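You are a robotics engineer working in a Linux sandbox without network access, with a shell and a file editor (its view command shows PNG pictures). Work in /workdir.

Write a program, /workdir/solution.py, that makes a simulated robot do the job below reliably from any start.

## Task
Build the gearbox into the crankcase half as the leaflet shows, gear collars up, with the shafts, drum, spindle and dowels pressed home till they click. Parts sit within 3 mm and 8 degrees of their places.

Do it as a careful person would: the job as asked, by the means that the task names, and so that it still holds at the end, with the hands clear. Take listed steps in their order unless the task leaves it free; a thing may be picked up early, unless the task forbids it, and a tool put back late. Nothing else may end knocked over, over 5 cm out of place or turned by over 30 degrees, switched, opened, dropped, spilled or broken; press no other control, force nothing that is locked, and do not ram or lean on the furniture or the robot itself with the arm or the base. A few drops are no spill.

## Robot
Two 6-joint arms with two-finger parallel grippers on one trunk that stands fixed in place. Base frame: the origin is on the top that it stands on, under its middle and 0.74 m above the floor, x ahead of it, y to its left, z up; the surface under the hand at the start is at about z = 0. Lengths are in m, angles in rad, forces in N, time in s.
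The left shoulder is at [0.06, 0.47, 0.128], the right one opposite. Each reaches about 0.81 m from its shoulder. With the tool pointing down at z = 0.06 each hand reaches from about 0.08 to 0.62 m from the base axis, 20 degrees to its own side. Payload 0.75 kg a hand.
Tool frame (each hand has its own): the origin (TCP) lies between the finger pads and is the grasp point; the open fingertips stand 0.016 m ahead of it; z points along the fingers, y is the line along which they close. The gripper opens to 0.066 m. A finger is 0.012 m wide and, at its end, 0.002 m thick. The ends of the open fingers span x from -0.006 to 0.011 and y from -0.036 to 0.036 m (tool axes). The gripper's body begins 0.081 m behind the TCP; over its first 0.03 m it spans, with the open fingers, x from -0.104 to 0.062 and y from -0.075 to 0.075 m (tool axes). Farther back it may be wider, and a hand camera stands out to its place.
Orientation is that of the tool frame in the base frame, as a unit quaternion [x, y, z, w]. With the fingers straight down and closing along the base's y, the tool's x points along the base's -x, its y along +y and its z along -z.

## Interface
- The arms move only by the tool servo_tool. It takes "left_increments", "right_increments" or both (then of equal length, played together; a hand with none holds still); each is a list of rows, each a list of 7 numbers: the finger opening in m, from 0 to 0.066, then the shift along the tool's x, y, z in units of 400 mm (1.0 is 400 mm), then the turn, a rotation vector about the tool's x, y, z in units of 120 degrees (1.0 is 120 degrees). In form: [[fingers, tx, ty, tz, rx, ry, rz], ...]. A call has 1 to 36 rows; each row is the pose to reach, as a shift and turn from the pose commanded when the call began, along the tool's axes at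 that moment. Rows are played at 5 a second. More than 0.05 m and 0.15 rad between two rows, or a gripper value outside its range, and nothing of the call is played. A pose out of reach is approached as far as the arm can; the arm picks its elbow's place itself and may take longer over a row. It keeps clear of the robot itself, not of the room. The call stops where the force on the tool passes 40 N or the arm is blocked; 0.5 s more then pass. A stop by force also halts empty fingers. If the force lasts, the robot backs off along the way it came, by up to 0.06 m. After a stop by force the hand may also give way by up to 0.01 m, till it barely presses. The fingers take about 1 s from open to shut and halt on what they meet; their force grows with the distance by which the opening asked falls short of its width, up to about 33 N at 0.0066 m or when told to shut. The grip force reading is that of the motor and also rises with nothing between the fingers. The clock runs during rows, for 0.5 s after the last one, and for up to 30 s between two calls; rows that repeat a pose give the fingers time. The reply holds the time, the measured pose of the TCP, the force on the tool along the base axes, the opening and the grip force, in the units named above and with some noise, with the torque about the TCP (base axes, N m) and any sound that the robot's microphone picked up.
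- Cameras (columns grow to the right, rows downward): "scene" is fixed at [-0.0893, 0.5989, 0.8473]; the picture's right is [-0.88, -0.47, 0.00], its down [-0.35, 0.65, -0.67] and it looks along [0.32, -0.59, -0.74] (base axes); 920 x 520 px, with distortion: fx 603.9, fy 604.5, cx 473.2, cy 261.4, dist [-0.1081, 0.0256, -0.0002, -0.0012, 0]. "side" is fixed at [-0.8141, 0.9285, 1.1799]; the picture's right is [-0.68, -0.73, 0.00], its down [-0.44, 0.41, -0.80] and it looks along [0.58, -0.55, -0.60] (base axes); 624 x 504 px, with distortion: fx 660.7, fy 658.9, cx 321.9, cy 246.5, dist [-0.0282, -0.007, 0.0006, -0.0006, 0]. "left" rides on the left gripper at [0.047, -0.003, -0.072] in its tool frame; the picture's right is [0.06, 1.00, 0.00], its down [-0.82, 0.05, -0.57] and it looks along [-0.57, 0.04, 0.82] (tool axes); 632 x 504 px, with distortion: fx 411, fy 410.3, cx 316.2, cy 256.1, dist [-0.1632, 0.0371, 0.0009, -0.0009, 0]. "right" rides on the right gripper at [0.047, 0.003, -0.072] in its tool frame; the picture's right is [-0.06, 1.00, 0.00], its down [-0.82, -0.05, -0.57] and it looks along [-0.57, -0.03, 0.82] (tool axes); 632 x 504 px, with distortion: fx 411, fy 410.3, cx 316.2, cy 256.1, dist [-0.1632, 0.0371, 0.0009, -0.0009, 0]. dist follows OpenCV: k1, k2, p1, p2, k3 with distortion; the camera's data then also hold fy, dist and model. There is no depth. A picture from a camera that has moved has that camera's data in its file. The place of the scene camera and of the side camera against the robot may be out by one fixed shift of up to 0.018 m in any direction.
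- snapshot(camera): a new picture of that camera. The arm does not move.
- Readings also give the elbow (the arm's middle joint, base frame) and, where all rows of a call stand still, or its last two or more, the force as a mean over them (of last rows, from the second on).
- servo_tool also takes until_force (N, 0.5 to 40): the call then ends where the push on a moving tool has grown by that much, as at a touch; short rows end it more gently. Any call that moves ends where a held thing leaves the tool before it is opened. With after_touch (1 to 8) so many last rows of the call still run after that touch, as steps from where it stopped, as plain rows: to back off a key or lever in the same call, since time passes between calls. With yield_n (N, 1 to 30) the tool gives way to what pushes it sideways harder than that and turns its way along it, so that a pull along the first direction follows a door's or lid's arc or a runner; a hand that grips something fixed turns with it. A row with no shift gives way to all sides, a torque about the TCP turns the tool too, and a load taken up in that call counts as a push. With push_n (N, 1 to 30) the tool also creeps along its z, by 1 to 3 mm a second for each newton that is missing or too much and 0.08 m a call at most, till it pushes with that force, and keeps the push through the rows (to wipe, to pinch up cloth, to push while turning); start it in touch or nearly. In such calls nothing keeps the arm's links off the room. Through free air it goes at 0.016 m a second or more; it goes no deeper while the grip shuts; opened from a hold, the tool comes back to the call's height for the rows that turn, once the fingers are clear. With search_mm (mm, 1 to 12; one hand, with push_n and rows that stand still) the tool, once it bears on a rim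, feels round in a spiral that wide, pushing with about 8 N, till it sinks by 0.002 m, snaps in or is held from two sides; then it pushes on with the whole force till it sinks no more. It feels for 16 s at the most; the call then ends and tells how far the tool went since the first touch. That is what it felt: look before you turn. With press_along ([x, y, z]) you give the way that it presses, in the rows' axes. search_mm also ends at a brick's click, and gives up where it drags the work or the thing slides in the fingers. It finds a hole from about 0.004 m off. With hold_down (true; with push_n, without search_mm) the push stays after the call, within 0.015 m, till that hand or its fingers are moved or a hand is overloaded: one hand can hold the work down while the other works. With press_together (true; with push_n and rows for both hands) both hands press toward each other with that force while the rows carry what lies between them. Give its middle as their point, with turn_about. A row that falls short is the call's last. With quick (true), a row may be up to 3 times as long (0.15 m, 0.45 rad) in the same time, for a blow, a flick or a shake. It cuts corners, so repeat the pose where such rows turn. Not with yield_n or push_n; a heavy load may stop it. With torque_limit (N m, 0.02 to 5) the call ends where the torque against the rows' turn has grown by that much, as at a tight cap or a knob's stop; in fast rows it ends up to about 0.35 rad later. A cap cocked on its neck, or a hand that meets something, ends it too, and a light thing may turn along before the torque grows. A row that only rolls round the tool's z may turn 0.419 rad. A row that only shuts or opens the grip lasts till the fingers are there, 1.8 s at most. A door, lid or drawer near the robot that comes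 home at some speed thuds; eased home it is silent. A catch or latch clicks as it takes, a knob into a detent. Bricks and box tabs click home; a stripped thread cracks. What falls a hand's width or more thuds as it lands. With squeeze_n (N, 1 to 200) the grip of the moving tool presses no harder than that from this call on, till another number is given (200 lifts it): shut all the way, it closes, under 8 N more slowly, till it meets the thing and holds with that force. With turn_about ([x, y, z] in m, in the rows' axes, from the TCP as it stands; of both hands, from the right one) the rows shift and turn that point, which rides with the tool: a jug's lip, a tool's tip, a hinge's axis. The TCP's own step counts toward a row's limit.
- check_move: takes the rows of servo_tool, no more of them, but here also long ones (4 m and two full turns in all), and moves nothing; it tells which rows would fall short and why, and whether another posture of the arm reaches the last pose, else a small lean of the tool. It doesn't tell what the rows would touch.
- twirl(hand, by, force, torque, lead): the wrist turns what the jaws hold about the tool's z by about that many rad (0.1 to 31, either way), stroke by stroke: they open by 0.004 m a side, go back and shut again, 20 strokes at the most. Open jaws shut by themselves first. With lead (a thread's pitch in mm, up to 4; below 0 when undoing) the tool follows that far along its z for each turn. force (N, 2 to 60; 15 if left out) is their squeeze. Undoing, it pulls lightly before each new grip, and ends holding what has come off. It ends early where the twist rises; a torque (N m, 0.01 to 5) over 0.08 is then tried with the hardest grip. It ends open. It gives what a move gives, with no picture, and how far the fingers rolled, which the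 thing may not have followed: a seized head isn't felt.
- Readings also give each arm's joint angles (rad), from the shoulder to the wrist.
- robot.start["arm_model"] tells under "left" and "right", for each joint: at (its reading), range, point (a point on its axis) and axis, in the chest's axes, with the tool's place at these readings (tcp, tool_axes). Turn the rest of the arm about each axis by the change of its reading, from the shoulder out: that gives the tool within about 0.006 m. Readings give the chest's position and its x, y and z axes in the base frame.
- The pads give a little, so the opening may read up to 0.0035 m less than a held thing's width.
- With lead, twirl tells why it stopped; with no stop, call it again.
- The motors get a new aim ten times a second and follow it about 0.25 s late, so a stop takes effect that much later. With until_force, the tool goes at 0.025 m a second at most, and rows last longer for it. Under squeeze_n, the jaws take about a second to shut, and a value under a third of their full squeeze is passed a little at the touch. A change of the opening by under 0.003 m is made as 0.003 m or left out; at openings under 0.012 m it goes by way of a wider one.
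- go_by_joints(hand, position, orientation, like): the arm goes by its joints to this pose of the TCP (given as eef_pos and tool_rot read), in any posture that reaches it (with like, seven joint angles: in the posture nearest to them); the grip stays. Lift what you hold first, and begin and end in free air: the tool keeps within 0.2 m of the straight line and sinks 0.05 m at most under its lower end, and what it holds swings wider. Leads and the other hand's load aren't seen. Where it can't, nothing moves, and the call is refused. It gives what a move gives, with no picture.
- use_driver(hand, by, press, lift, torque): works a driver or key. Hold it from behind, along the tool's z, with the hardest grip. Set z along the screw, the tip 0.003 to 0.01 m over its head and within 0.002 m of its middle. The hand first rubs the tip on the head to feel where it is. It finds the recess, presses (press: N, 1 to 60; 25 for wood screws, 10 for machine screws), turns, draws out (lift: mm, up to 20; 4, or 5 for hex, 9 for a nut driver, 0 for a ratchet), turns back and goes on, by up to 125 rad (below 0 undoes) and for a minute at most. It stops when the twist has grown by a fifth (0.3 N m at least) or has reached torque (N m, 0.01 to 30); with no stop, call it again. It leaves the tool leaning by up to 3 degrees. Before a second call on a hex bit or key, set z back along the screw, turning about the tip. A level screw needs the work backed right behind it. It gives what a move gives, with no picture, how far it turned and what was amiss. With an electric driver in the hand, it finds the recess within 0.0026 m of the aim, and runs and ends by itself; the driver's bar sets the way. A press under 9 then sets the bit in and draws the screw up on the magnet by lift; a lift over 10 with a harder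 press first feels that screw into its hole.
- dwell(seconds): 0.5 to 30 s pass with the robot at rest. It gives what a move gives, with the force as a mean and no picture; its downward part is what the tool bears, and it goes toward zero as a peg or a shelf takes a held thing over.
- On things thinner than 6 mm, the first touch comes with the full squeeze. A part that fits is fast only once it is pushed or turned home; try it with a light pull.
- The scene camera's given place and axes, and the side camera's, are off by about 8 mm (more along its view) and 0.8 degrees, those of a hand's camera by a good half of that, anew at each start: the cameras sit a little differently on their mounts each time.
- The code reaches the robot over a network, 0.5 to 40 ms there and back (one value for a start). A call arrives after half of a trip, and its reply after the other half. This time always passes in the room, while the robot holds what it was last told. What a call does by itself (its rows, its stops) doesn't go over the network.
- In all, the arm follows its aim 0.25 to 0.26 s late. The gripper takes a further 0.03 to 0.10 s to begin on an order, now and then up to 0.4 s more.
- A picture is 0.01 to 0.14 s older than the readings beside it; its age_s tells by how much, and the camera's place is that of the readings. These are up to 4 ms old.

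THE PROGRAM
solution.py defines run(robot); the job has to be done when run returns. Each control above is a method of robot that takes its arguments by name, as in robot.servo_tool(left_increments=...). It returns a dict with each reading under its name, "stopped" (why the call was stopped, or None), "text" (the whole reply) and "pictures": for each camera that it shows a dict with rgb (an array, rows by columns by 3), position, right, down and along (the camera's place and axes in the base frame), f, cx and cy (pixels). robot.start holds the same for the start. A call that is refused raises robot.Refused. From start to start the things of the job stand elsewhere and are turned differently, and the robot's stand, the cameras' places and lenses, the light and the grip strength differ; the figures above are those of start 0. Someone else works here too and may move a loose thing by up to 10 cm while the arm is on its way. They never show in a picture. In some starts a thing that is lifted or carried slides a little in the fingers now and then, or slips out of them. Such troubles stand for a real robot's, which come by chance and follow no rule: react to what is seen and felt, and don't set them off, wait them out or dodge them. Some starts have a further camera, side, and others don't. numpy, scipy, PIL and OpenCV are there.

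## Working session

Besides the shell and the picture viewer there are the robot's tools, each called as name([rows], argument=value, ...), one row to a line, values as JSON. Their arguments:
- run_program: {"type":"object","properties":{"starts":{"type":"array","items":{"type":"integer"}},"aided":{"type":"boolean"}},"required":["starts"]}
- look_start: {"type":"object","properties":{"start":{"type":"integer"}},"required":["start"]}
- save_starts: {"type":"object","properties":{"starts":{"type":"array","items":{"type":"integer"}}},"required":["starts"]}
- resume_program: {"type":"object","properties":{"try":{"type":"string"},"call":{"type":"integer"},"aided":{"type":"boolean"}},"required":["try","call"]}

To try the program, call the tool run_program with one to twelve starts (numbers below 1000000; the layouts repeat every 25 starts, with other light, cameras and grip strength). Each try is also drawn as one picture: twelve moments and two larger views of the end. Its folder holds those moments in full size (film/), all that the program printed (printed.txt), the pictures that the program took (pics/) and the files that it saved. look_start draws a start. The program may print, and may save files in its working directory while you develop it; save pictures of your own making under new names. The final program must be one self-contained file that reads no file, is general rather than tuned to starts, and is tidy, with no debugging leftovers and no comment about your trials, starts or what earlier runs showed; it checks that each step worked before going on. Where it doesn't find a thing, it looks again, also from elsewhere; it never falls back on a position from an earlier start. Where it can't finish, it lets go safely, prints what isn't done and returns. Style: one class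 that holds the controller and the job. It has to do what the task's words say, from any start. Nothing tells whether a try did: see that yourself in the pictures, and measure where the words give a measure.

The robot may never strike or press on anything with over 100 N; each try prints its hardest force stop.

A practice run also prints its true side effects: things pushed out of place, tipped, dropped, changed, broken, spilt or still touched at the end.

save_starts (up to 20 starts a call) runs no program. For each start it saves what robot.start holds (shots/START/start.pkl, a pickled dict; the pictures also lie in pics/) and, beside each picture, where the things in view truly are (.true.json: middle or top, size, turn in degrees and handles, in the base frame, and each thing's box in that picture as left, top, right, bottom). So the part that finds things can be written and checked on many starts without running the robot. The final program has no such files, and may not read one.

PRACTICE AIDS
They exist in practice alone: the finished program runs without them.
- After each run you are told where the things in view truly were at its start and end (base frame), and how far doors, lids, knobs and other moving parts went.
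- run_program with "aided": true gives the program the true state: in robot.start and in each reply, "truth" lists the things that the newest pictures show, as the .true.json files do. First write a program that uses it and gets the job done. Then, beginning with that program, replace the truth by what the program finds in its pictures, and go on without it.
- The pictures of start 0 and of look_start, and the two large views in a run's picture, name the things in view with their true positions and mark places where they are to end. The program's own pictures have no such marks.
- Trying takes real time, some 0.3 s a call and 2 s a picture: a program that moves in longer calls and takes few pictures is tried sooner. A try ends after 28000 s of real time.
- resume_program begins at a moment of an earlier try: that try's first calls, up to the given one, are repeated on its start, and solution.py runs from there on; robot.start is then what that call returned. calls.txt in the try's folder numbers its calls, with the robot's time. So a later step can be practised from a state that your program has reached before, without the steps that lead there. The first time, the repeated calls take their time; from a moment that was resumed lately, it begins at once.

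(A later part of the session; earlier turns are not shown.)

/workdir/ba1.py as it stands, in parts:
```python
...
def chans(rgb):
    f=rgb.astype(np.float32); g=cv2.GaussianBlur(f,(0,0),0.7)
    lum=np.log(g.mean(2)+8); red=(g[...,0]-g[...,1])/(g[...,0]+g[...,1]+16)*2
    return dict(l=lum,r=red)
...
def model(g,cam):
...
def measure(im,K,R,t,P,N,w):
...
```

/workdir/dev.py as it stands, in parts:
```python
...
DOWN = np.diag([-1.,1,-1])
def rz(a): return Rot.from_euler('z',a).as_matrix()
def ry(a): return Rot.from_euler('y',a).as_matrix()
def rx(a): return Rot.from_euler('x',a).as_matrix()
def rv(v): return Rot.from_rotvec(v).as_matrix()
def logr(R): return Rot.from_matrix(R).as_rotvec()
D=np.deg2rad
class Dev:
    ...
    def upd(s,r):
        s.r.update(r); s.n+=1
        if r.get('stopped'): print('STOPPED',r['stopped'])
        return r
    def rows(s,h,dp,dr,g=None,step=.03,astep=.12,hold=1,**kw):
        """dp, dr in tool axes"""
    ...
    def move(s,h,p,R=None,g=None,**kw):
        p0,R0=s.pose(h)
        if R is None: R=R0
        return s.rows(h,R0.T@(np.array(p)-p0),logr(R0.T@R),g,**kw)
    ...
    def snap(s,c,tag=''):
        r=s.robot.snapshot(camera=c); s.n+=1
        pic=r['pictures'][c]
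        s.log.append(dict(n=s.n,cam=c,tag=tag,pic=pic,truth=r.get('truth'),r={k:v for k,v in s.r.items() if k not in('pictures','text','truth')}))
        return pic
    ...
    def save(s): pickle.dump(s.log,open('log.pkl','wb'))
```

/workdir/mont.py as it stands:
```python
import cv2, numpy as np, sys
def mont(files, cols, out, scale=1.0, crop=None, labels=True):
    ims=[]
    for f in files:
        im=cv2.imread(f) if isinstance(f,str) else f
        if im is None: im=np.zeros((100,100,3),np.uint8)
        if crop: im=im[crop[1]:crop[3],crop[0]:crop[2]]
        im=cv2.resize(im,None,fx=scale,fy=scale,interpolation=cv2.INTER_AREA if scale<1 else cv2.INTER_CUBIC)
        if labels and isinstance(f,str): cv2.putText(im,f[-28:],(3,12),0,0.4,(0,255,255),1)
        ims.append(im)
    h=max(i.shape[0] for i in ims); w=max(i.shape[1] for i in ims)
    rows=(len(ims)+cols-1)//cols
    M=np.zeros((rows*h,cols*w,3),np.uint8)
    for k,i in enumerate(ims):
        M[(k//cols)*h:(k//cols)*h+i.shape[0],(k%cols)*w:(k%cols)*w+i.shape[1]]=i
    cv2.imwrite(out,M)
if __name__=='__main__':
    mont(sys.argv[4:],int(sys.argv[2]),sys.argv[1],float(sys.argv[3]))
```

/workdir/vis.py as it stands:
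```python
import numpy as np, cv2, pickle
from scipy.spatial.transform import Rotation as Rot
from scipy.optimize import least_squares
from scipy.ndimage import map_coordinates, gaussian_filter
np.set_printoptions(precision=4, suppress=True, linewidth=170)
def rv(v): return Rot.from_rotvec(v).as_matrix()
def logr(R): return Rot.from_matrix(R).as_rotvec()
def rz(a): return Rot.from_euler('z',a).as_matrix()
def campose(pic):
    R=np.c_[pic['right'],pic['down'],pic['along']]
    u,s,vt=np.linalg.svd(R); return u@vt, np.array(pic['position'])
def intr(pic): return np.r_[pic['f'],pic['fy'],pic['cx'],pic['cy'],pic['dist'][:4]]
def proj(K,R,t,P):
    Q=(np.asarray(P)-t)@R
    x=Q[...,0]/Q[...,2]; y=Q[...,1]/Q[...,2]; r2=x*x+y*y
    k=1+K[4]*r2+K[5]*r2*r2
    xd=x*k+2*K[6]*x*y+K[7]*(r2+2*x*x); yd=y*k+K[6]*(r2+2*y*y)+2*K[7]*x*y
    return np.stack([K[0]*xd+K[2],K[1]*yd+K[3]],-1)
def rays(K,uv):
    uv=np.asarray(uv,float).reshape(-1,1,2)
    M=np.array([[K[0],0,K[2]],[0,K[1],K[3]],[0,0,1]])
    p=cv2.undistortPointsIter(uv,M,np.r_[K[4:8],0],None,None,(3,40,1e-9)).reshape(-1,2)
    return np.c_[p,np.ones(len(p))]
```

```bash
cd /workdir; cat >> dev.py <<'EOF'

SH=0.1279
class Kin:
    LIM=np.array([[-3.054,3.054],[-1.815,1.2217],[.035,3.106],[-3.054,3.054],[-1.8326,2.199],[-3.054,3.054]])
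    def __init__(s,h):
        s.s=-1 if h=='left' else 1; y=-.47*s.s
        s.pt=np.array([[.06,y,SH],[.06,y,SH],[.1195,y,SH+.3],[.1195,y,SH+.6],[.1195,y,SH+.6],[.1195,y,SH+.6]])
        s.ax=np.array([[0,0,s.s],[0,1,0],[0,1,0],[0,0,s.s],[0,1,0],[0,0,s.s]],float)
        s.tcp=np.array([.1195,y,SH+.7997])
    def fk(s,q):
        R=np.eye(3); t=np.zeros(3); P=[];A=[]
        for j in range(6):
            P.append(R@s.pt[j]+t); A.append(R@s.ax[j])
            Rj=rv(s.ax[j]*q[j]); t=t+R@(s.pt[j]-Rj@s.pt[j]); R=R@Rj
        p=R@s.tcp+t; P=np.array(P); A=np.array(A)
        return p,R,np.r_[np.cross(A,p-P).T,A.T],P
    def ik(s,p,R,q0=None):
        W=p-.1997*R[:,2]-s.pt[0]; a=np.arctan2(W[1],W[0]); r=np.hypot(W[0],W[1]); d=np.hypot(r,W[2]); L1=np.hypot(.0595,.3); o=np.arctan2(.0595,.3)
        c=(d*d-L1*L1-.09)/(2*L1*.3)
        if abs(c)>1: return None
        e=np.arccos(c); q1=np.arctan2(r,W[2])-np.arctan2(.3*np.sin(e),L1+.3*np.cos(e))-o; q2=e+o
        M=(rz(a)@ry(q1+q2)).T@R
        b=np.arccos(np.clip(M[2,2],-1,1)); al=np.arctan2(M[1,2],M[0,2]); ga=np.arctan2(M[2,1],-M[2,0])
        return np.array([a*s.s,q1,q2,al*s.s,b,ga*s.s])
    def margin(s,q): return -1 if q is None else np.minimum(q-s.LIM[:,0],s.LIM[:,1]-q).min()
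def q6(r,h): return np.delete(np.array(r[h+'_joint angles']),2)
EOF
cat > solution.py <<'EOF'
import sys; sys.path.insert(0,'/workdir')
from dev import *
def run(robot):
    d=Dev(robot); rng=np.random.default_rng(1); moves=[]
    C=np.array([0.385,-0.02,0.03])
    for h,o in (('right','left'),('left','right')):
        k=Kin(h); sg=-k.s
        d.move(o,[0.3,-0.45*sg,0.25],DOWN)
        d.upd(robot.go_by_joints(hand=h,position=[.33,.15*sg,.22],orientation=[0,1,0,0]))
        cmd=(np.array([.33,.15*sg,.22]),DOWN)
        def step(dp,dr,tag,**kw):
            nonlocal cmd
            r=d.rows(h,dp,dr,**kw); cmd=(cmd[0]+cmd[1]@dp,cmd[1]@rv(dr))
            moves.append(dict(h=h,tag=tag,cmd=cmd,n=d.n,r={a:b for a,b in r.items() if a not in('pictures','truth')}))
        def to(p,R,tag,**kw): step(cmd[1].T@(p-cmd[0]),logr(cmd[1].T@R),tag,**kw)
        n=0
        while n<30:
            yaw=rng.uniform(-130,130); R=rz(D(yaw))@ry(D(rng.uniform(-25,35)))@rx(D(rng.uniform(-25,25)))@DOWN
            ray=np.array([-.57,0,.82])-.25*np.array([-.82,0,-.57]); ray/=np.linalg.norm(ray)
            p=C-R@(np.array([.047,0,-.072])+ray*rng.uniform(.2,.34))
            q=k.ik(p,R); 
            if k.margin(q)<.15 or q[2]<.6 or q[4]<.5 or abs(q[3])>1.2 or p[2]<.145 or p[0]>.48 or np.linalg.norm(logr(cmd[1].T@R))>2: continue
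            if any(k.margin(k.ik(cmd[0]+(p-cmd[0])*u,cmd[1]@rv(logr(cmd[1].T@R)*u)))<.05 for u in np.linspace(0,1,20)): continue
            to(p,R,'big',hold=2); d.snap(h,'case'); n+=1
        R=DOWN; p=np.array([.36,-.02,.16]); to(p,R,'big',hold=2); d.snap(h,'case')
        for ax in range(3):
            for u in [1]*8+[-1]*16+[1]*8:
                dp=np.zeros(3); dp[ax]=u*.002; step(dp,np.zeros(3),'small%d'%ax,hold=1)
                if len(moves)%4==0: d.snap(h,'casesmall')
        for i in range(30):
            step(rng.normal(size=3)*.003,rng.normal(size=3)*.01,'rand',hold=1)
    d.save(); pickle.dump(moves,open('moves.pkl','wb'))
EOF
```

```text
(no output)
```

run_program(starts=[3,5])

```text
start 3: the program ran to its end; ended at 414 s after 428 calls; force stops 0; side effects: none; picture: runs/008_start3/film.png
truly, at the start (base frame, m): largest countershaft gear middle [0.168, -0.218, 0.008], turned 89.0 degrees; large countershaft gear middle [0.612, -0.259, 0.008], turned -4.0 degrees; small countershaft gear middle [0.199, -0.353, 0.008], turned 31.0 degrees; smallest countershaft gear middle [0.359, -0.424, 0.007], turned 67.0 degrees; small mainshaft gear middle [0.602, 0.341, 0.008], turned -12.0 degrees; medium mainshaft gear middle [0.251, 0.0, 0.008], turned 156.0 degrees; large mainshaft gear middle [0.145, 0.223, 0.007], turned -76.0 degrees; kick pinion middle [0.514, 0.103, 0.005], turned 34.0 degrees; shift fork middle [0.234, 0.3, 0.008], turned -140.0 degrees; shift fork middle [0.137, 0.023, 0.008], turned 93.0 degrees; thrust washer middle [0.423, -0.24, 0.025], turned -101.0 degrees; thrust washer middle [0.413, -0.295, 0.025], turned -101.0 degrees; oil strainer middle [0.366, -0.294, 0.033], turned -101.0 degrees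; mainshaft middle [0.497, 0.346, 0.051], turned -91.0 degrees; countershaft middle [0.497, 0.296, 0.051], turned -91.0 degrees; shift drum middle [0.377, 0.238, 0.015], turned -48.0 degrees
truly, at the end (base frame, m): largest countershaft gear middle [0.168, -0.218, 0.008], turned 89.0 degrees; large countershaft gear middle [0.612, -0.259, 0.008], turned -4.0 degrees; small countershaft gear middle [0.199, -0.353, 0.008], turned 31.0 degrees; smallest countershaft gear middle [0.359, -0.424, 0.007], turned 67.0 degrees; small mainshaft gear middle [0.602, 0.341, 0.008], turned -12.0 degrees; medium mainshaft gear middle [0.251, 0.0, 0.008], turned 156.0 degrees; large mainshaft gear middle [0.145, 0.223, 0.007], turned -76.0 degrees; kick pinion middle [0.514, 0.103, 0.005], turned 34.0 degrees; shift fork middle [0.234, 0.3, 0.008], turned -140.0 degrees; shift fork middle [0.137, 0.023, 0.008], turned 93.0 degrees; thrust washer middle [0.423, -0.24, 0.025], turned -101.0 degrees; thrust washer middle [0.413, -0.295, 0.025], turned -101.0 degrees; oil strainer middle [0.366, -0.294, 0.033], turned -101.0 degrees; mainshaft middle [0.497, 0.346, 0.051], turned -91.0 degrees; countershaft middle [0.497, 0.296, 0.051], turned -91.0 degrees; shift drum middle [0.377, 0.238, 0.015], turned -48.0 degrees

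start 5: the program ran to its end; ended at 410 s after 428 calls; force stops 0; side effects: none; picture: runs/008_start5/film.png
truly, at the start (base frame, m): largest countershaft gear middle [0.437, -0.386, 0.008], turned 146.0 degrees; large countershaft gear middle [0.06, -0.117, 0.008], turned 46.0 degrees; small countershaft gear middle [0.215, -0.243, 0.008], turned 92.0 degrees; smallest countershaft gear middle [0.282, -0.221, 0.007], turned 0.0 degrees; small mainshaft gear middle [0.334, 0.314, 0.008], turned 92.0 degrees; medium mainshaft gear middle [0.312, 0.259, 0.008], turned 22.0 degrees; large mainshaft gear middle [0.102, 0.056, 0.007], turned -81.0 degrees; kick pinion middle [0.172, 0.171, 0.005], turned -123.0 degrees; shift fork middle [0.281, 0.186, 0.008], turned -29.0 degrees; shift fork middle [0.213, -0.054, 0.008], turned -44.0 degrees; thrust washer middle [0.58, -0.238, 0.025], turned -86.0 degrees; thrust washer middle [0.584, -0.294, 0.025], turned -86.0 degrees; oil strainer middle [0.539, -0.305, 0.033], turned -86.0 degrees; mainshaft middle [0.494, 0.335, 0.051], turned -81.0 degrees; countershaft middle [0.501, 0.286, 0.051], turned -81.0 degrees; shift drum middle [0.428, 0.192, 0.015], turned 123.0 degrees
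truly, at the end (base frame, m): largest countershaft gear middle [0.437, -0.386, 0.008], turned 146.0 degrees; large countershaft gear middle [0.06, -0.117, 0.008], turned 46.0 degrees; small countershaft gear middle [0.215, -0.243, 0.008], turned 92.0 degrees; smallest countershaft gear middle [0.282, -0.221, 0.007], turned 0.0 degrees; small mainshaft gear middle [0.334, 0.314, 0.008], turned 92.0 degrees; medium mainshaft gear middle [0.312, 0.259, 0.008], turned 22.0 degrees; large mainshaft gear middle [0.102, 0.056, 0.007], turned -81.0 degrees; kick pinion middle [0.172, 0.171, 0.005], turned -123.0 degrees; shift fork middle [0.281, 0.186, 0.008], turned -29.0 degrees; shift fork middle [0.213, -0.054, 0.008], turned -44.0 degrees; thrust washer middle [0.58, -0.238, 0.025], turned -86.0 degrees; thrust washer middle [0.584, -0.294, 0.025], turned -86.0 degrees; oil strainer middle [0.539, -0.305, 0.033], turned -86.0 degrees; mainshaft middle [0.494, 0.335, 0.051], turned -81.0 degrees; countershaft middle [0.501, 0.286, 0.051], turned -81.0 degrees; shift drum middle [0.428, 0.192, 0.015], turned 123.0 degrees
```

```bash
cd /workdir; ls runs
```

```text
003_start3
004_start3
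005_start3
006_start3
007_start3
008_start3
008_start5
```

```bash
cd /workdir; cat > fr.py <<'EOF'
from dev import *
import sys
M=pickle.load(open(sys.argv[1]+'/moves.pkl','rb'))
h=sys.argv[2]; k=Kin(h); last=None
for m in M:
    if m['h']!=h: continue
    r=m['r']; q=q6(r,h); qc=k.ik(*m['cmd']); p,R,J,_=k.fk(q)
    tau=J.T@np.r_[r[h+'_wrist_force'],r[h+'_moment']]
    if last is not None: print(m['tag'][:6].ljust(6),'dcmd',((qc-last[0])*1e3).round().astype(int),'dq',((q-last[1])*1e3).round().astype(int),'e',((qc-q)*1e3).round().astype(int),'tau',tau.round(2),'dp',((np.array(r[h+'_eef_pos'])-m['cmd'][0])*1e3).round(1))
    last=(qc,q)
EOF
python3 fr.py runs/008_start3 right | sed -e 's/  */ /g' | awk 'NR<14 || (NR>29 && NR<52) || (NR>92 && NR<112) || NR>145'
```

```text
big dcmd [ 46 -359 600 -116 -391 -998] dq [ 42 -343 588 -111 -389 -986] e [ 7 -26 -3 -5 -7 -5] tau [ 0.19 0.16 -2.33 0.03 -1.48 0.1 ] dp [ 1.6 -1.7 -12.4]
big dcmd [ -231 206 -620 235 692 -1188] dq [ -220 188 -611 228 691 -1190] e [ -4 -8 -12 2 -6 -3] tau [0.14 0.71 2.78 0.09 1.91 0.08] dp [-2.1 -0.6 -7.9]
big dcmd [ 102 -57 259 -172 -304 -247] dq [ 93 -38 253 -167 -310 -244] e [ 5 -27 -6 -3 0 -6] tau [ 0.24 -0.1 -2.73 0.05 -1.95 0.12] dp [ 1.8 0.1 -14. ]
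big dcmd [-182 155 -47 381 -57 498] dq [-176 134 -40 375 -53 486] e [ -2 -5 -13 3 -3 5] tau [ 0.38 0.04 0.77 -0.07 0.64 -0.08] dp [-2.4 -2.2 -7.2]
big dcmd [ 257 184 -314 -346 163 1627] dq [ 249 185 -307 -339 155 1624] e [ 6 -7 -20 -4 4 8] tau [-0.34 1.43 3.39 0.06 2.29 -0.06] dp [ 0.3 -3.9 -10.3]
big dcmd [ -354 -32 -115 440 306 -1572] dq [ -344 -30 -115 431 304 -1557] e [ -4 -8 -20 5 6 -7] tau [ 0.28 0.27 1.9 -0.21 1.62 0.12] dp [-1.8 0.2 -9.8]
big dcmd [ 150 74 15 -251 -138 -608] dq [ 140 77 0 -246 -129 -613] e [ 6 -11 -5 0 -3 -2] tau [-0.35 -0.46 -0.39 -0.05 -0.07 0.06] dp [ 1.3 -2.1 -7.3]
big dcmd [ 159 -23 -76 -71 3 2128] dq [ 161 -19 -54 -68 -5 2117] e [ 3 -15 -27 -3 5 9] tau [-0.32 1.86 2.71 -0.07 1.65 -0.07] dp [ 0.1 -2.5 -16.1]
big dcmd [ -77 -502 935 105 -769 -869] dq [ -69 -490 909 96 -759 -850] e [ -5 -28 -1 5 -4 -9] tau [ 0.91 0.26 -1.63 0.37 -0.99 0.05] dp [ -1.6 0.8 -12.9]
big dcmd [-181 107 -148 376 44 1241] dq [-185 85 -131 382 40 1217] e [ -1 -5 -17 -1 0 14] tau [ 0.61 -0.43 1.05 -0.19 0.94 -0.18] dp [-3.6 -1.4 -9.2]
big dcmd [ 90 158 -440 -285 595 -1396] dq [ 84 161 -440 -282 595 -1381] e [ 5 -9 -17 -3 0 -1] tau [-0.16 0.89 2.73 -0.19 1.77 0.16] dp [ 0.1 -3.1 -9.1]
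big dcmd [ 360 -216 256 -563 -60 -563] dq [ 358 -203 244 -555 -58 -564] e [ 7 -22 -6 -11 -2 0] tau [ 0.71 0.14 -2.59 -0.02 -1.93 0.09] dp [ 1. 0.3 -12.4]
big dcmd [-688 494 -636 1052 392 992] dq [-675 484 -630 1029 391 988] e [ -6 -12 -12 11 -2 4] tau [ 1.6 0.05 1.95 -0.14 2.22 -0.04] dp [ -1.5 0.3 -10.2]
big dcmd [ 279 475 -759 -269 519 2158] dq [ 276 468 -728 -268 502 2148] e [ 4 -3 -30 3 9 6] tau [ 0.09 1.93 3.53 0.03 2.79 -0.1 ] dp [ 0.8 -3.9 -10.9]
small0 dcmd [ 3 -8 14 0 -6 3] dq [4 2 0 0 0 6] e [ 3 -13 -16 3 3 3] tau [-0. 0.31 0.85 -0.04 0.82 -0.06] dp [ 0.9 -2.6 -10.8]
small0 dcmd [ 3 -7 13 0 -6 3] dq [ 3 0 9 0 -7 3] e [ 3 -20 -12 3 4 3] tau [-0.05 -1. -2.36 -0.07 -2.02 -0.07] dp [ 1.3 -1.7 -13.8]
small0 dcmd [ 3 -7 13 0 -6 3] dq [ 4 0 7 0 -3 4] e [ 2 -27 -6 3 1 2] tau [-0.35 -0.82 -2.45 -0.13 -2.21 -0.06] dp [ 2. -1.1 -15.7]
small0 dcmd [ 3 -7 13 0 -6 3] dq [ 1 0 14 0 -7 1] e [ 4 -34 -7 3 2 4] tau [-0.44 -1.31 -3.69 -0.22 -3.3 -0.07] dp [ 2.5 -1.5 -19.9]
small0 dcmd [ 3 -7 12 0 -5 3] dq [ 4 -7 13 0 -5 4] e [ 3 -34 -8 3 2 3] tau [-0.65 -0.82 -3.23 -0.3 -3.06 -0.05] dp [ 2. -1.7 -19.9]
small0 dcmd [ 3 -7 12 0 -5 3] dq [ 2 -9 16 0 -7 2] e [ 4 -32 -12 3 3 4] tau [-0.47 -1.37 -3.91 -0.24 -3.43 -0.08] dp [ 2.1 -1.9 -20.6]
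small0 dcmd [ 3 -7 12 0 -5 3] dq [ 3 -2 7 0 -4 3] e [ 5 -36 -7 3 2 5] tau [-0.76 -1.39 -3.85 -0.31 -3.3 -0.08] dp [ 2.4 -1.7 -21.2]
small0 dcmd [ 3 -6 11 0 -5 3] dq [ 4 -9 14 0 -5 2] e [ 4 -34 -10 3 2 6] tau [ 0.17 -0.63 -3.52 0.02 -3.4 -0.11] dp [ 2.7 -2. -20.7]
small0 dcmd [ -3 6 -11 0 5 -3] dq [ 0 0 0 0 -2 0] e [ 1 -27 -21 3 9 3] tau [ 0.16 0.85 -0.38 0. -0.96 -0.03] dp [ 0.6 -2. -20.6]
small0 dcmd [ -3 7 -12 0 5 -3] dq [ 0 -1 -5 0 5 0] e [ -3 -20 -28 3 9 -1] tau [0.15 2.11 2.19 0.05 1.04 0. ] dp [ -1.7 -1.9 -18.6]
small0 dcmd [ -3 7 -12 0 5 -3] dq [ 0 0 -18 0 7 0] e [ -6 -13 -22 3 8 -4] tau [-0.08 1.63 3.02 -0.05 2.3 0.06] dp [ -2.7 -0.5 -13.9]
small0 dcmd [ -3 7 -12 0 5 -3] dq [-6 0 -1 0 2 -2] e [ -3 -6 -33 3 11 -5] tau [0.57 2.4 3.75 0.19 2.63 0.07] dp [ -2.8 -1.5 -12.9]
small0 dcmd [ -3 7 -13 0 6 -3] dq [ 0 3 -14 0 5 -2] e [ -6 -2 -32 3 12 -6] tau [0.16 1.79 3.7 0.06 2.96 0.08] dp [ -3.5 -1.1 -11. ]
small0 dcmd [ -3 7 -13 0 6 -3] dq [ -5 11 -21 0 13 -3] e [ -4 -6 -24 3 5 -6] tau [0.68 1.54 3.52 0.24 2.97 0.09] dp [ -3. -1. -10.1]
small0 dcmd [ -3 7 -13 0 6 -3] dq [ -3 8 -16 0 7 -4] e [ -4 -7 -21 3 4 -5] tau [0.28 1.7 3.53 0.09 2.92 0.1 ] dp [ -2.6 -0.9 -10.1]
small0 dcmd [ -3 8 -14 0 6 -3] dq [-2 2 -3 0 0 -1] e [ -5 -1 -32 3 10 -7] tau [ 0.02 1.44 3.42 -0.02 3. 0.12] dp [ -3.6 -1.2 -10.3]
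small0 dcmd [ -3 8 -14 0 7 -3] dq [ -4 12 -21 0 8 -4] e [ -4 -5 -26 3 8 -6] tau [0.58 1.83 3.62 0.26 2.99 0.08] dp [ -3. -0.4 -10.2]
small0 dcmd [ -3 8 -15 0 7 -3] dq [ -1 7 -14 0 9 -3] e [ -6 -4 -27 3 6 -6] tau [0.22 1.99 3.57 0.1 2.91 0.1 ] dp [-3.8 -0.6 -9.8]
small0 dcmd [ -3 8 -15 0 7 -3] dq [ -4 7 -13 0 5 -4] e [ -5 -3 -29 3 8 -5] tau [ 0.04 1.9 3.67 -0.01 3.12 0.1 ] dp [-3.6 -0.9 -9.7]
small0 dcmd [ -3 9 -16 0 7 -3] dq [ -2 12 -20 0 9 -3] e [ -6 -6 -25 3 7 -5] tau [0.05 1.69 3.37 0.06 2.94 0.1 ] dp [ -3.6 -0.3 -10.4]
small0 dcmd [ -3 9 -17 0 8 -3] dq [-3 4 -9 0 4 -2] e [ -6 -1 -33 3 10 -6] tau [0.11 2.2 3.72 0.06 3.05 0.09] dp [ -3.7 -0.4 -10.6]
small1 dcmd [ 2 11 -20 0 9 2] dq [ 5 10 -22 0 14 3] e [ 2 -3 -26 2 5 4] tau [-0.39 2.1 3.69 -0.18 2.86 -0.09] dp [ 0.1 -3.2 -9.6]
small1 dcmd [ 2 11 -21 0 9 2] dq [ 0 13 -21 0 9 2] e [ 4 -5 -25 2 5 4] tau [ 0.25 2.09 3.82 0.1 3.05 -0.09] dp [ 0.4 -3.4 -9.8]
small2 dcmd [ 0 -2 11 0 -9 0] dq [ 2 1 0 0 -5 0] e [ 2 -8 -15 2 1 4] tau [ 0.03 0.97 2.39 -0.08 2.11 -0.06] dp [ 0.5 -2.1 -8.3]
small2 dcmd [ 0 -2 10 0 -8 0] dq [ 0 2 3 2 -7 0] e [ 2 -12 -7 0 0 4] tau [ 0.2 -1.61 -1.47 -0.01 -0.63 -0.02] dp [ 0.7 -1.7 -8.7]
small2 dcmd [ 0 -2 10 0 -8 0] dq [ 0 0 9 0 -7 0] e [ 2 -14 -6 0 -1 4] tau [-0.35 -1.81 -1.77 -0.21 -0.86 -0.03] dp [ 0.9 -1.3 -9.3]
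small2 dcmd [ 0 -2 10 0 -8 0] dq [ 0 0 7 0 -9 0] e [ 2 -16 -3 0 -1 4] tau [ 0.32 -0.93 -1.25 0.02 -0.8 -0.06] dp [ 1.1 -1.2 -9.7]
small2 dcmd [ 0 -2 10 0 -8 0] dq [ 0 0 5 0 -4 0] e [ 2 -18 2 0 -5 4] tau [-0.16 -1.7 -1.97 -0.09 -1.12 0. ] dp [ 1.1 -1. -9.1]
small2 dcmd [ 0 -1 9 0 -8 0] dq [ 0 0 18 0 -12 0] e [ 2 -19 -7 0 -1 4] tau [-0.33 -1.27 -2.22 -0.16 -1.67 -0.02] dp [ 0.3 -1.6 -12.8]
small2 dcmd [ 0 -1 9 0 -8 0] dq [ 0 0 6 0 -5 0] e [ 2 -20 -4 0 -3 4] tau [-0.37 -0.42 -0.36 -0.22 -0.11 -0.03] dp [ 0.3 -1.7 -12.6]
small2 dcmd [ 0 -1 9 0 -8 0] dq [ 0 2 13 0 -12 0] e [ 2 -24 -8 0 1 4] tau [-0.11 -1.22 -2.57 -0.11 -2.06 -0.03] dp [ 0.3 -1.5 -14.6]
small2 dcmd [ 0 1 -9 0 8 0] dq [ 0 -2 -2 0 9 0] e [ 2 -20 -15 0 0 4] tau [-0.9 1.64 1.58 -0.41 0.73 -0.04] dp [ -0.3 -2.5 -15.8]
small2 dcmd [ 0 1 -9 0 8 0] dq [ 0 0 -2 0 3 0] e [ 2 -19 -22 0 4 4] tau [-0.47 1.3 1.57 -0.22 0.9 -0.04] dp [ -0.6 -2.8 -17.3]
small2 dcmd [ 0 1 -9 0 8 0] dq [ 0 0 -7 0 9 0] e [ 2 -18 -24 0 3 4] tau [-0.53 2.09 2.66 -0.24 1.64 -0.02] dp [ -0.7 -3.2 -16.8]
small2 dcmd [ 0 2 -10 0 8 0] dq [ 0 0 -8 0 7 0] e [ 2 -16 -26 0 4 4] tau [-0.29 1.82 2.42 -0.22 1.54 -0.06] dp [ -0.7 -3.3 -16.3]
small2 dcmd [ 0 2 -10 0 8 0] dq [ 0 0 -9 0 7 0] e [ 2 -14 -27 0 6 4] tau [-0.16 2.04 2.75 -0.13 1.8 -0.03] dp [ -0.7 -3.1 -15.6]
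small2 dcmd [ 0 2 -10 0 8 0] dq [ 0 0 -12 0 10 0] e [ 2 -12 -25 0 4 4] tau [-0.39 1.78 3.02 -0.19 2.27 -0.04] dp [ -0.4 -2.9 -13.7]
small2 dcmd [ 0 2 -10 0 8 0] dq [ 0 0 -14 0 11 0] e [ 2 -10 -22 0 1 4] tau [ 0.08 1.75 3.43 -0.02 2.79 0. ] dp [ -0.6 -2.4 -11.4]
small2 dcmd [ 0 2 -11 0 9 0] dq [ 0 2 -14 0 7 0] e [ 2 -10 -18 0 3 4] tau [-0.05 1.79 3.57 -0.06 2.96 -0.05] dp [ -0.5 -2.2 -10.9]
small2 dcmd [ 0 2 -11 0 9 0] dq [ 0 3 -16 2 12 0] e [ 2 -11 -13 -2 0 4] tau [ 0.07 1.5 2.89 -0.01 2.42 -0.11] dp [ -0.4 -1.9 -10.2]Traceback (most recent call last):
  File "/workdir/fr.py", line 9, in <module>
    if last is not None: print(m['tag'][:6].ljust(6),'dcmd',((qc-last[0])*1e3).round().astype(int),'dq',((q-last[1])*1e3).round().astype(int),'e',((qc-q)*1e3).round().astype(int),'tau',tau.round(2),'dp',((np.array(r[h+'_eef_pos'])-m['cmd'][0])*1e3).round(1))
                                                              ~~^~~~~~~~
TypeError: unsupported operand type(s) for -: 'NoneType' and 'float'
```

```bash
cd /workdir; cat > ba2.py <<'EOF'
from vis import *
import ba1, sys
from ba1 import chans, model, measure
def rings(pic,im):
    K=intr(pic); R,t=campose(pic)
    m=(im['r']>.45).astype(np.uint8)
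    cs,hi=cv2.findContours(m,cv2.RETR_CCOMP,cv2.CHAIN_APPROX_NONE); out=[]
    for c,h in zip(cs,hi[0] if hi is not None else []):
        if h[3]<0 or len(c)<30: continue
        par=cs[h[3]]
        if not .25<cv2.contourArea(c)/cv2.contourArea(par)<.75: continue
        d=rays(K,par[:,0])@R.T; P=t+d*((.04-t[2])/d[:,2])[:,None]
        A=np.c_[2*P[:,:2],np.ones(len(P))]; s=np.linalg.lstsq(A,(P[:,:2]**2).sum(1),rcond=None)[0]; r=np.sqrt(s[2]+s[:2]@s[:2])
        if np.std(np.linalg.norm(P[:,:2]-s[:2],axis=1))<.1*r and .009<r<.03: out.append((s[:2],r))
    return out
def init(pic,im,g):
    rs=rings(pic,im); R,t=campose(pic)
    sm=sorted([r for r in rs if r[1]<.017],key=lambda r:r[0][1])
    if len(sm)!=2: return None
    d=sm[1][0]-sm[0][0]; Y=rz(-(np.arctan2(d[1],d[0])-np.pi/2)); k=.0412/np.linalg.norm(d)
    t=Y@(t-[*sm[1][0],.04])*k*1e3+[0,0,40.7]; R=Y@R
    return R,t
def refine(pic,im,g,R,t,ws):
    K=intr(pic)
    for it,w in enumerate(ws):
        P,N=model(g,t); e,n,ok=measure(im,K,R,t,P,N,w)
        if it<2: ok&=np.arange(len(ok))<48*(6 if it else 4)
        c0=np.array([0,0,40.])
        def pose(c): Q=rv(c[3:]/100); return Q@R,c0+Q@(t-c0)+c[:3]
        f=lambda c:np.r_[((proj(K,*pose(c),P[ok])-e[ok])*n[ok]).sum(1),c*.05]
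        s=least_squares(f,np.zeros(6),loss='cauchy',f_scale=max(.3,w/6)); R,t=pose(s.x)
    r=s.fun[:-6]
    return R,t,(abs(r)<.5).sum(),np.median(abs(r))
if __name__=='__main__':
  g,_=pickle.load(open('tmp/ba1.pkl','rb'))
  for run in sys.argv[1:]:
    L=pickle.load(open(run+'/log.pkl','rb')); out={}
    for i,l in enumerate(L):
        if not l['tag'].startswith('case'): continue
        im=chans(l['pic']['rgb']); p=init(l['pic'],im,g)
        if p is None: print(i,'none'); continue
        R,t,n,md=refine(l['pic'],im,g,*p,(4,8,8,6,4,3,2,2)); print(i,n,round(md,2),end='; ')
        if md<.3: out[i]=(R,t,n)
    pickle.dump(out,open(run+'/poses.pkl','wb'))
EOF
time python3 ba2.py runs/007_start3 runs/008_start3 runs/008_start5
cat > kf.py <<'EOF'
from vis import *
from dev import Kin,q6
import sys
def torq(k,q):
    p,R,J,P=k.fk(q); A=J[3:].T
    # lumped masses
    ms=[(0.8,P[1]+.7*(P[2]-P[1]),1),(0.9,P[2]+.5*(P[3]-P[2]),2),(0.9,P[4]+.075*R[:,2]-0.01*R[:,0],5)]
    tau=np.zeros(6)
    for m,c,last in ms:
        for j in range(last+1): tau[j]+=A[j]@np.cross(c-P[j],[0,0,-9.81*m])
    return tau,P,A,p,R
def load(run):
    L=pickle.load(open(run+'/log.pkl','rb')); PS=pickle.load(open(run+'/poses.pkl','rb')); Dt=[]
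    for i,(R,t,n) in PS.items():
        l=L[i]; h=l['cam']; q=q6(l['r'],h); Rc,tc=campose(l['pic']); tau,P,A,p,Rt=torq(Kin(h),q)
        Dt.append(dict(i=i,h=h,q=q,Rc=Rc,tc=tc,tau=tau,P=P,A=A,p=p,Rt=Rt,R=R,t=t*1e-3,tag=l['tag'],r=l['r']))
    return Dt
def pred(d,dq,cam):
    R=d['Rc']@rv(cam[3:]); t=d['tc']+d['Rt']@cam[:3]
    for j in range(5,-1,-1):
        Q=rv(d['A'][j]*dq[j]); R=Q@R; t=d['P'][j]+Q@(t-d['P'][j])
    return R,t
if __name__=='__main__':
  for run in sys.argv[1:]:
    Dt=load(run)
    def f(x,show=False):
        r=[]
        for d in Dt:
            a=x[5:23] if d['h']=='left' else x[23:41]
            R,t=pred(d,a[:6]+a[6:12]*d['tau'],a[12:18])
            Y=rz(x[2]); Rm=Y@d['R']; tm=Y@(d['t']*(1+x[3]))+[x[0],x[1],x[4]]
            c=np.array([x[0],x[1],.04])
            e=np.r_[R@Rm.T@(c-tm)+t-c,logr(R@Rm.T)*.15]*1e3
            r.append(e*(1 if d['tag']=='case' else .3))
            if show: print(d['i'],d['h'],d['tag'],e.round(1),d['tau'].round(2))
        pr=np.tile(np.r_[np.full(6,.05),np.full(6,.05),np.full(3,.005),np.full(3,.01)],2)
        return np.r_[np.concatenate(r),x[5:]/pr,x[4]/.003]
    s=least_squares(f,np.r_[.37,0,0,0,0,np.zeros(36)],loss='soft_l1'); x=s.x
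    if len(sys.argv)==2: f(x,True)
    print(run,'case',x[:5],np.sqrt(np.mean(s.fun**2)))
    for a in (x[5:23],x[23:41]): print('off',np.rad2deg(a[:6]).round(2),'comp',np.rad2deg(a[6:12]).round(2),'cam',(a[12:15]*1e3).round(1),np.rad2deg(a[15:]).round(2))
EOF
python3 kf.py runs/008_start3 | sed -e 's/  */ /g' | awk 'NR<56 || NR>95';  python3 kf.py runs/007_start3 runs/008_start5
```

```text
0 561 0.15; 1 566 0.14; 2 567 0.17; 3 574 0.17; 4 596 0.27; 5 488 0.32; 6 544 0.19; 7 514 0.16; 8 473 0.16; 9 463 0.17; 10 424 0.18; 11 487 0.17; 12 470 0.25; 13 485 0.2; 14 460 0.21; 15 none
16 484 0.21; 17 514 0.21; 28 544 0.16; 29 542 0.16; 30 543 0.15; 31 538 0.18; 32 531 0.19; 33 514 0.2; 34 498 0.21; 35 510 0.2; 36 487 0.19; 37 482 0.19; 0 450 0.18; 1 503 0.2; 2 635 0.18; 3 609 0.17; 4 524 0.17; 5 461 0.2; 6 606 0.24; 7 583 0.22; 8 500 0.2; 9 503 0.19; 10 486 0.13; 11 582 0.15; 12 580 0.17; 13 539 0.33; 14 554 0.17; 15 529 0.15; 16 609 0.17; 17 525 0.18; 18 627 0.17; 19 598 0.26; 20 none
21 567 0.15; 22 596 0.15; 23 546 0.17; 24 495 0.2; 25 436 0.21; 26 583 0.16; 27 628 0.16; 28 609 0.14; 29 502 0.3; 30 488 0.22; 31 480 0.19; 32 459 0.24; 33 469 0.25; 34 490 0.22; 35 480 0.2; 36 484 0.22; 37 439 0.24; 38 472 0.25; 39 472 0.22; 40 469 0.23; 41 442 0.24; 42 468 0.24; 43 469 0.22; 44 478 0.21; 45 472 0.22; 46 499 0.2; 47 490 0.24; 48 474 0.23; 49 442 0.21; 50 467 0.2; 51 482 0.23; 52 507 0.2; 53 506 0.21; 54 482 0.21; 55 545 0.17; 56 625 0.16; 57 598 0.15; 58 571 0.17; 59 527 0.2; 60 512 0.22; 61 514 0.23; 62 577 0.18; 63 523 0.18; 64 581 0.18; 65 461 0.22; 66 459 0.23; 67 383 0.24; 68 562 0.18; 69 530 0.18; 70 477 0.17; 71 521 0.18; 72 523 0.19; 73 510 0.2; 74 464 0.21; 75 509 0.24; 76 478 0.18; 77 565 0.17; 78 530 0.21; 79 531 0.22; 80 533 0.21; 81 429 0.24; 82 510 0.22; 83 530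 0.18; 84 492 0.25; 85 497 0.18; 86 479 0.19; 87 473 0.21; 88 496 0.18; 89 506 0.19; 90 498 0.21; 91 476 0.19; 92 471 0.22; 93 460 0.2; 94 459 0.22; 95 458 0.23; 96 480 0.19; 97 470 0.21; 98 506 0.19; 99 518 0.19; 100 481 0.21; 101 464 0.21; 102 437 0.25; 103 435 0.23; 104 443 0.22; 105 469 0.19; 106 493 0.18; 107 498 0.18; 108 471 0.19; 109 462 0.23; 0 440 0.2; 1 467 0.25; 2 553 0.28; 3 542 0.3; 4 497 0.25; 5 443 0.21; 6 483 0.35; 7 464 0.37; 8 493 0.23; 9 482 0.27; 10 498 0.25; 11 550 0.26; 12 514 0.26; 13 none
14 501 0.2; 15 498 0.24; 16 none
17 506 0.25; 18 546 0.3; 19 none
20 none
21 532 0.26; 22 539 0.27; 23 502 0.23; 24 453 0.22; 25 458 0.22; 26 525 0.29; 27 549 0.28; 28 529 0.23; 29 none
30 491 0.2; 31 492 0.19; 32 504 0.2; 33 480 0.22; 34 508 0.19; 35 502 0.19; 36 478 0.21; 37 470 0.21; 38 471 0.21; 39 496 0.19; 40 489 0.2; 41 479 0.19; 42 479 0.2; 43 504 0.19; 44 512 0.2; 45 492 0.2; 46 502 0.21; 47 483 0.21; 48 498 0.23; 49 485 0.22; 50 496 0.22; 51 488 0.24; 52 503 0.19; 53 502 0.21; 54 500 0.19; 55 557 0.15; 56 639 0.16; 57 586 0.17; 58 547 0.18; 59 520 0.2; 60 523 0.18; 61 520 0.21; 62 570 0.18; 63 517 0.2; 64 616 0.16; 65 493 0.26; 66 429 0.24; 67 393 0.24; 68 576 0.17; 69 502 0.18; 70 422 0.2; 71 528 0.19; 72 491 0.19; 73 503 0.17; 74 455 0.22; 75 497 0.25; 76 507 0.21; 77 531 0.19; 78 529 0.21; 79 487 0.22; 80 506 0.18; 81 487 0.2; 82 522 0.24; 83 538 0.19; 84 464 0.24; 85 525 0.2; 86 522 0.22; 87 516 0.22; 88 536 0.21; 89 523 0.19; 90 522 0.2; 91 515 0.2; 92 500 0.19; 93 514 0.22; 94 512 0.22; 95 496 0.24; 96 504 0.22; 97 510 0.19; 98 533 0.19; 99 529 0.19; 100 534 0.21; 101 513 0.22; 102 500 0.21; 103 468 0.23; 104 488 0.21; 105 514 0.2; 106 526 0.2; 107 529 0.18; 108 521 0.21; 109 515 0.23; 0 right case [ 0.1 -0. -0. -0. -0. 0. ] [0. 8.04 4.1 0.15 0.13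 0.02]
1 right case [-0. -0.1 0.1 -0. -0.1 -0. ] [0. 5.86 4.13 0.17 0.29 0.02]
2 right case [-0. -0.1 0.1 0.1 0.1 -0. ] [ 0. 7.07 4.09 -0.03 0.16 -0. ]
3 right case [-0.2 0. 0.1 -0.1 0.1 -0. ] [ 0. 6.92 4.18 0.05 0.21 -0.02]
4 right case [-0.1 -0.2 0.1 -0.1 -0.1 -0.1] [ 0. 7.71 4.13 -0.13 0.19 0.02]
5 right case [-0.1 0.3 -0. -0.1 0.1 0.1] [0. 8.7 4.06 0.16 0.08 0.01]
6 right case [-0.1 -0.2 0.2 -0. -0.1 -0.1] [ 0. 8.5 4.02 -0.2 0.07 0.03]
7 right case [ 0.5 0.1 -0. 0.3 -0.2 -0. ] [ 0. 8.96 4.07 -0.09 0.1 0. ]
8 right case [-0. 0.1 0. -0. 0.1 0. ] [0. 8.81 4.02 0.08 0.07 0.01]
9 right case [-0. -0.1 -0.1 0. -0.2 -0.1] [0. 5.9 4.13 0.01 0.34 0.03]
10 right case [-0.1 -0. -0.1 -0.1 -0.5 -0.1] [ 0. 6.45 4.1 -0.16 0.22 0.02]
11 right case [-0.1 -0.2 0.4 -0.2 0.1 -0.1] [ 0. 7.53 4.14 -0.08 0.16 0.02]
12 right case [-0.1 0.2 -0.2 -0.1 -0.1 -0.1] [ 0. 6.23 4.16 0.22 0.18 -0.03]
14 right case [ 0.2 -0.2 -0.2 -0.2 0.1 -0. ] [ 0. 8.26 4.08 0.21 0.11 -0.03]
15 right case [ 0.2 -0.1 -0.1 -0.2 0. -0.1] [ 0. 8.63 4.06 0.18 0.09 -0.03]
16 right case [ 0.1 0.1 0. 0.3 -0.2 -0.1] [ 0. 6.32 4.15 -0.17 0.25 -0.01]
17 right case [ 0.1 -0. -0.3 -0.1 -0.2 -0. ] [ 0. 7.53 4.05 0.16 0.12 -0.01]
18 right case [-0.1 -0.1 -0.1 -0.1 0. -0. ] [ 0. 6.78 4.17 0.04 0.2 -0.02]
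19 right case [-0.2 0.2 -0.5 0.5 -0. -0. ] [ 0. 6.86 4.11 -0.29 0.13 0.02]
21 right case [-0.1 0.3 -0. -0.2 0.2 -0.2] [ 0. 8.73 4.03 0.19 0.07 -0.02]
22 right case [ 0.1 0.1 0.2 -0.1 0.2 -0.1] [ 0. 8.93 4.05 0.1 0.08 -0.02]
23 right case [-0. 0.1 0.1 -0.2 0.1 -0.1] [ 0. 7.35 4.15 0.13 0.18 -0.01]
24 right case [-0. -0. 0.1 0.1 -0.2 0. ] [0. 7.09 4.08 0.09 0.26 0.03]
25 right case [ 0.1 0.2 -0. -0.1 0.1 0. ] [ 0. 9.36 3.94 0.28 0. -0.02]
26 right case [-0.2 -0. 0.2 -0. -0. 0. ] [ 0. 6.4 4.15 0.03 0.3 -0.03]
27 right case [ 0.1 0. 0.1 0.1 -0. -0.1] [ 0. 5.72 4.23 0.02 0.26 -0.02]
28 right case [-0. -0.1 0.1 -0.2 0.1 -0.1] [ 0. 8.33 3.87 0.12 0.08 -0.02]
30 right case [-0.1 -0. 0.1 0. 0.1 -0. ] [ 0. 9.65 3.97 0.07 0.03 -0. ]
31 right casesmall [ 0.1 0.1 -0.1 -0. 0. 0.1] [ 0. 9.66 3.97 0.07 0.03 -0. ]
32 right casesmall [-0.1 0.4 -0.1 -0. -0. 0.1] [ 0. 9.64 3.98 0.08 0.02 -0. ]
33 right casesmall [ 0.1 0.1 0.1 -0.1 0.1 0. ] [ 0. 9.56 3.98 0.08 0.02 -0. ]
34 right casesmall [ 0.1 -0.1 -0.2 -0.1 0.1 0. ] [ 0. 9.56 3.98 0.08 0.03 -0. ]
35 right casesmall [0.3 0.1 0.1 0. 0.1 0.1] [ 0. 9.69 3.97 0.07 0.03 -0. ]
36 right casesmall [ 0.4 0. 0.1 -0. -0. 0.1] [ 0. 9.8 3.95 0.07 0.03 -0. ]
37 right casesmall [ 0.2 0.1 -0.1 -0.1 0.1 0. ] [ 0. 9.91 3.94 0.07 0.03 -0. ]
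38 right casesmall [ 0.2 0.2 -0.2 0. 0. 0.1] [ 0. 9.85 3.96 0.07 0.02 -0. ]
39 right casesmall [ 0.2 0.2 0.2 -0. 0.1 0.1] [ 0. 9.76 3.97 0.07 0.02 -0. ]
40 right casesmall [ 0.1 0. -0. -0. -0. 0.1] [ 0. 9.89 3.93 0.07 0.03 -0. ]
41 right casesmall [ 0.2 0.3 0.1 0.1 -0. 0.1] [ 0. 10.03 3.92 0.07 0.03 -0. ]
42 right casesmall [0.2 0.1 0. 0. 0.2 0.1] [ 0. 9.9 3.95 0.07 0.02 -0. ]
43 right casesmall [-0. 0.2 -0.1 -0.1 0.1 0.1] [ 0. 9.71 3.97 0.07 0.02 -0. ]
44 right casesmall [ 0. 0. -0. 0. 0.1 0.1] [ 0. 9.57 3.98 0.07 0.02 -0. ]
45 right casesmall [-0. 0.3 -0.1 -0.1 0.2 0.1] [ 0. 9.44 3.99 0.07 0.02 -0. ]
46 right casesmall [ 0. -0.1 -0.1 -0. -0. 0.1] [ 0. 9.51 3.99 0.07 0.03 -0. ]
47 right casesmall [-0.1 -0.1 -0.2 -0.1 0.1 0.1] [ 0. 9.67 3.97 0.07 0.04 -0. ]
48 right casesmall [ 0.1 0.1 0.1 0.1 -0. 0.1] [ 0. 9.69 3.99 0.07 0.04 -0. ]
49 right casesmall [0. 0.2 0.1 0. 0.1 0.1] [ 0. 9.69 3.99 0.07 0.03 -0. ]
50 right casesmall [ 0.1 0.2 0.1 -0. 0.2 0.1] [ 0. 9.68 3.98 0.07 0.03 -0. ]
51 right casesmall [ 0.1 0.1 -0.1 -0.1 -0. 0.1] [ 0. 9.68 3.96 0.07 0.03 -0. ]
52 right casesmall [-0.1 0.1 -0.2 -0.1 -0. 0. ] [ 0. 9.68 3.94 0.07 0.03 -0. ]
53 right casesmall [ 0.1 0.1 0. -0.1 0. 0.1] [ 0. 9.72 3.92 0.07 0.04 -0. ]
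54 right casesmall [ 0.2 0.3 -0.5 -0.1 0.1 0.1] [ 0. 9.76 3.95 0.07 0.03 -0. ]
55 left case [-0.3 0. -0.2 0.2 -0.8 0.1] [0. 8.09 4.15 0.01 0.2 0.02]
56 left case [-0.2 -0.2 0.2 0.6 -1.1 0.1] [ 0. 7.89 4.15 -0.17 0.17 0. ]
57 left case [-0. -0.2 0.1 0.6 -0.7 0.3] [ 0. 7.39 4.18 -0.17 0.2 0.02]
98 left casesmall [ 0.2 -0.2 -0.5 -0.1 -0.5 -0. ] [ 0. 10.26 3.84 0.06 0.06 0. ]
99 left casesmall [ 0. 0.2 -0.3 0.1 -0.4 0.1] [ 0. 10.3 3.81 0.06 0.06 0. ]
100 left casesmall [ 0.1 -0.2 -0.3 -0.1 -0.4 0.1] [ 0. 10.15 3.94 0.06 0.05 0. ]
101 left casesmall [ 0.3 -0.2 -0.1 -0. -0.4 0.1] [0. 9.98 3.97 0.06 0.05 0. ]
102 left casesmall [-0. -0.1 0. -0.1 -0.4 0.1] [0. 9.96 3.99 0.06 0.05 0. ]
103 left casesmall [ 0.3 -0.1 -0.2 -0.1 -0.4 0.1] [0. 9.94 4.01 0.06 0.05 0. ]
104 left casesmall [ 0.1 -0. -0.1 -0.1 -0.4 0.1] [0. 9.92 4. 0.06 0.05 0. ]
105 left casesmall [ 0. -0.1 -0.2 0. -0.4 0.2] [0. 9.9 3.98 0.06 0.06 0. ]
106 left casesmall [-0. -0.1 -0.1 -0. -0.4 0.1] [0. 9.9 3.95 0.06 0.06 0. ]
107 left casesmall [ 0.2 -0.1 -0.2 0. -0.4 0.1] [0. 9.91 3.91 0.06 0.06 0. ]
108 left casesmall [ 0.1 -0.2 -0.2 0. -0.4 0.1] [0. 9.96 3.95 0.06 0.06 0. ]
109 left casesmall [ 0.2 -0.1 0. 0. -0.4 0.1] [0. 9.97 3.97 0.06 0.05 0. ]
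runs/008_start3 case [ 0.3729 -0.0017 0.0042 -0.0279 0.0023] 0.19951166227827277
off [-0.53 -0.64 0.72 1.81 0.39 1.31] comp [ 0. 0.01 -0.13 -0.01 -0.11 -0.19] cam [ 3.9 0.6 -5.8] [0.02 0.2 0.07]
off [ 0.19 -0.29 0.11 -0.67 0.76 1.18] comp [-0. 0.02 -0.01 -0.14 -0.24 0.11] cam [-3.7 -0.5 4.5] [-0.18 -0.15 -0.05]
runs/007_start3 case [ 0.3758 -0.0009  0.     -0.0309  0.0007] 0.22488127404199326
off [-0.83  0.06  0.91  1.83  0.33  0.82] comp [-0.   -0.05 -0.2   0.48  0.04  0.02] cam [ 2.8  1.1 -4.7] [0.07 0.14 0.04]
off [ 0.01  0.73  0.63 -0.67  0.65  1.24] comp [-0.   -0.04 -0.24 -0.44 -0.27  0.  ] cam [-4.2 -0.5  4.6] [-0.16 -0.15 -0.04]
runs/008_start5 case [ 0.3803 -0.0005  0.0015 -0.0298  0.0014] 0.2499117685076467
off [ 0.31 -0.23 -0.1  -0.6  -1.57 -3.51] comp [ 0.   -0.    0.04  0.13 -0.31 -0.67] cam [-1.7  2.7  7.4] [-0.18  0.17  0.22]
off [-1.2  -0.08  0.35  2.32 -0.97  3.53] comp [-0.   -0.01  0.   -0.46 -0.29  0.46] cam [ 3.7  1.  -5.4] [-0.36  0.14  0.21]
real	0m14.182s
user	0m13.730s
sys	0m0.448s
```

```bash
cd /workdir; cat > solution.py <<'EOF'
import sys; sys.path.insert(0,'/workdir')
from dev import *
def run(robot):
    d=Dev(robot); rng=np.random.default_rng(1); moves=[]
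    h='right'; k=Kin(h)
    d.move('left',[0.3,0.45,0.25],DOWN)
    p0=np.array([.37,-.06,.15]); R0=rz(D(30))@DOWN
    d.upd(robot.go_by_joints(hand=h,position=list(p0),orientation=list(Rot.from_matrix(R0).as_quat())))
    qc=k.ik(p0,R0); base=qc.copy()
    def play(qs,tag,**kw):
        nonlocal qc
        p,R,_,_=k.fk(qc); rows=[]
        for q in qs:
            p1,R1,_,_=k.fk(q); rows.append([.066,*map(float,R.T@(p1-p)/.4),*map(float,logr(R.T@R1)/D(120))])
        r=d.upd(robot.servo_tool(right_increments=rows,**kw)); qc=qs[-1].copy()
        moves.append(dict(tag=tag,qs=np.array(qs),qc=qc.copy(),q=q6(r,h),F=r[h+'_wrist_force'],M=r[h+'_moment'],p=r[h+'_eef_pos'],t=r['t']))
    for u in [1]*35+[-1]*50+[1]*20:
        play([qc+u*.002],'ramp')
    for i in range(3):
        r=d.upd(robot.dwell(seconds=2)); moves.append(dict(tag='dwell',qc=qc.copy(),q=q6(r,h),F=r[h+'_wrist_force'],M=r[h+'_moment'],p=r[h+'_eef_pos'],t=r['t']))
    band=np.array([4,15,10,3,4,5])*1e-3
    for amp,n,rep in ((2.5,12,1),(2.0,16,2),(3.5,24,1)):
        for i in range(14):
            t=base+rng.normal(size=6)*.01
            play([t+band*amp*(1-j/n)*(-1)**(j//rep) for j in range(n+1)],'dither%g'%amp)
    for i in range(20):
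        t=base+rng.normal(size=6)*.01
        play([t+[.03,-.05,-.05,.03,.03,.03]]*2,'away'); play([t+np.array([.03,-.05,-.05,.03,.03,.03])*u for u in (.66,.33,0,0)],'fromabove')
    pickle.dump(moves,open('moves.pkl','wb'))
EOF
```

```text
(no output)
```

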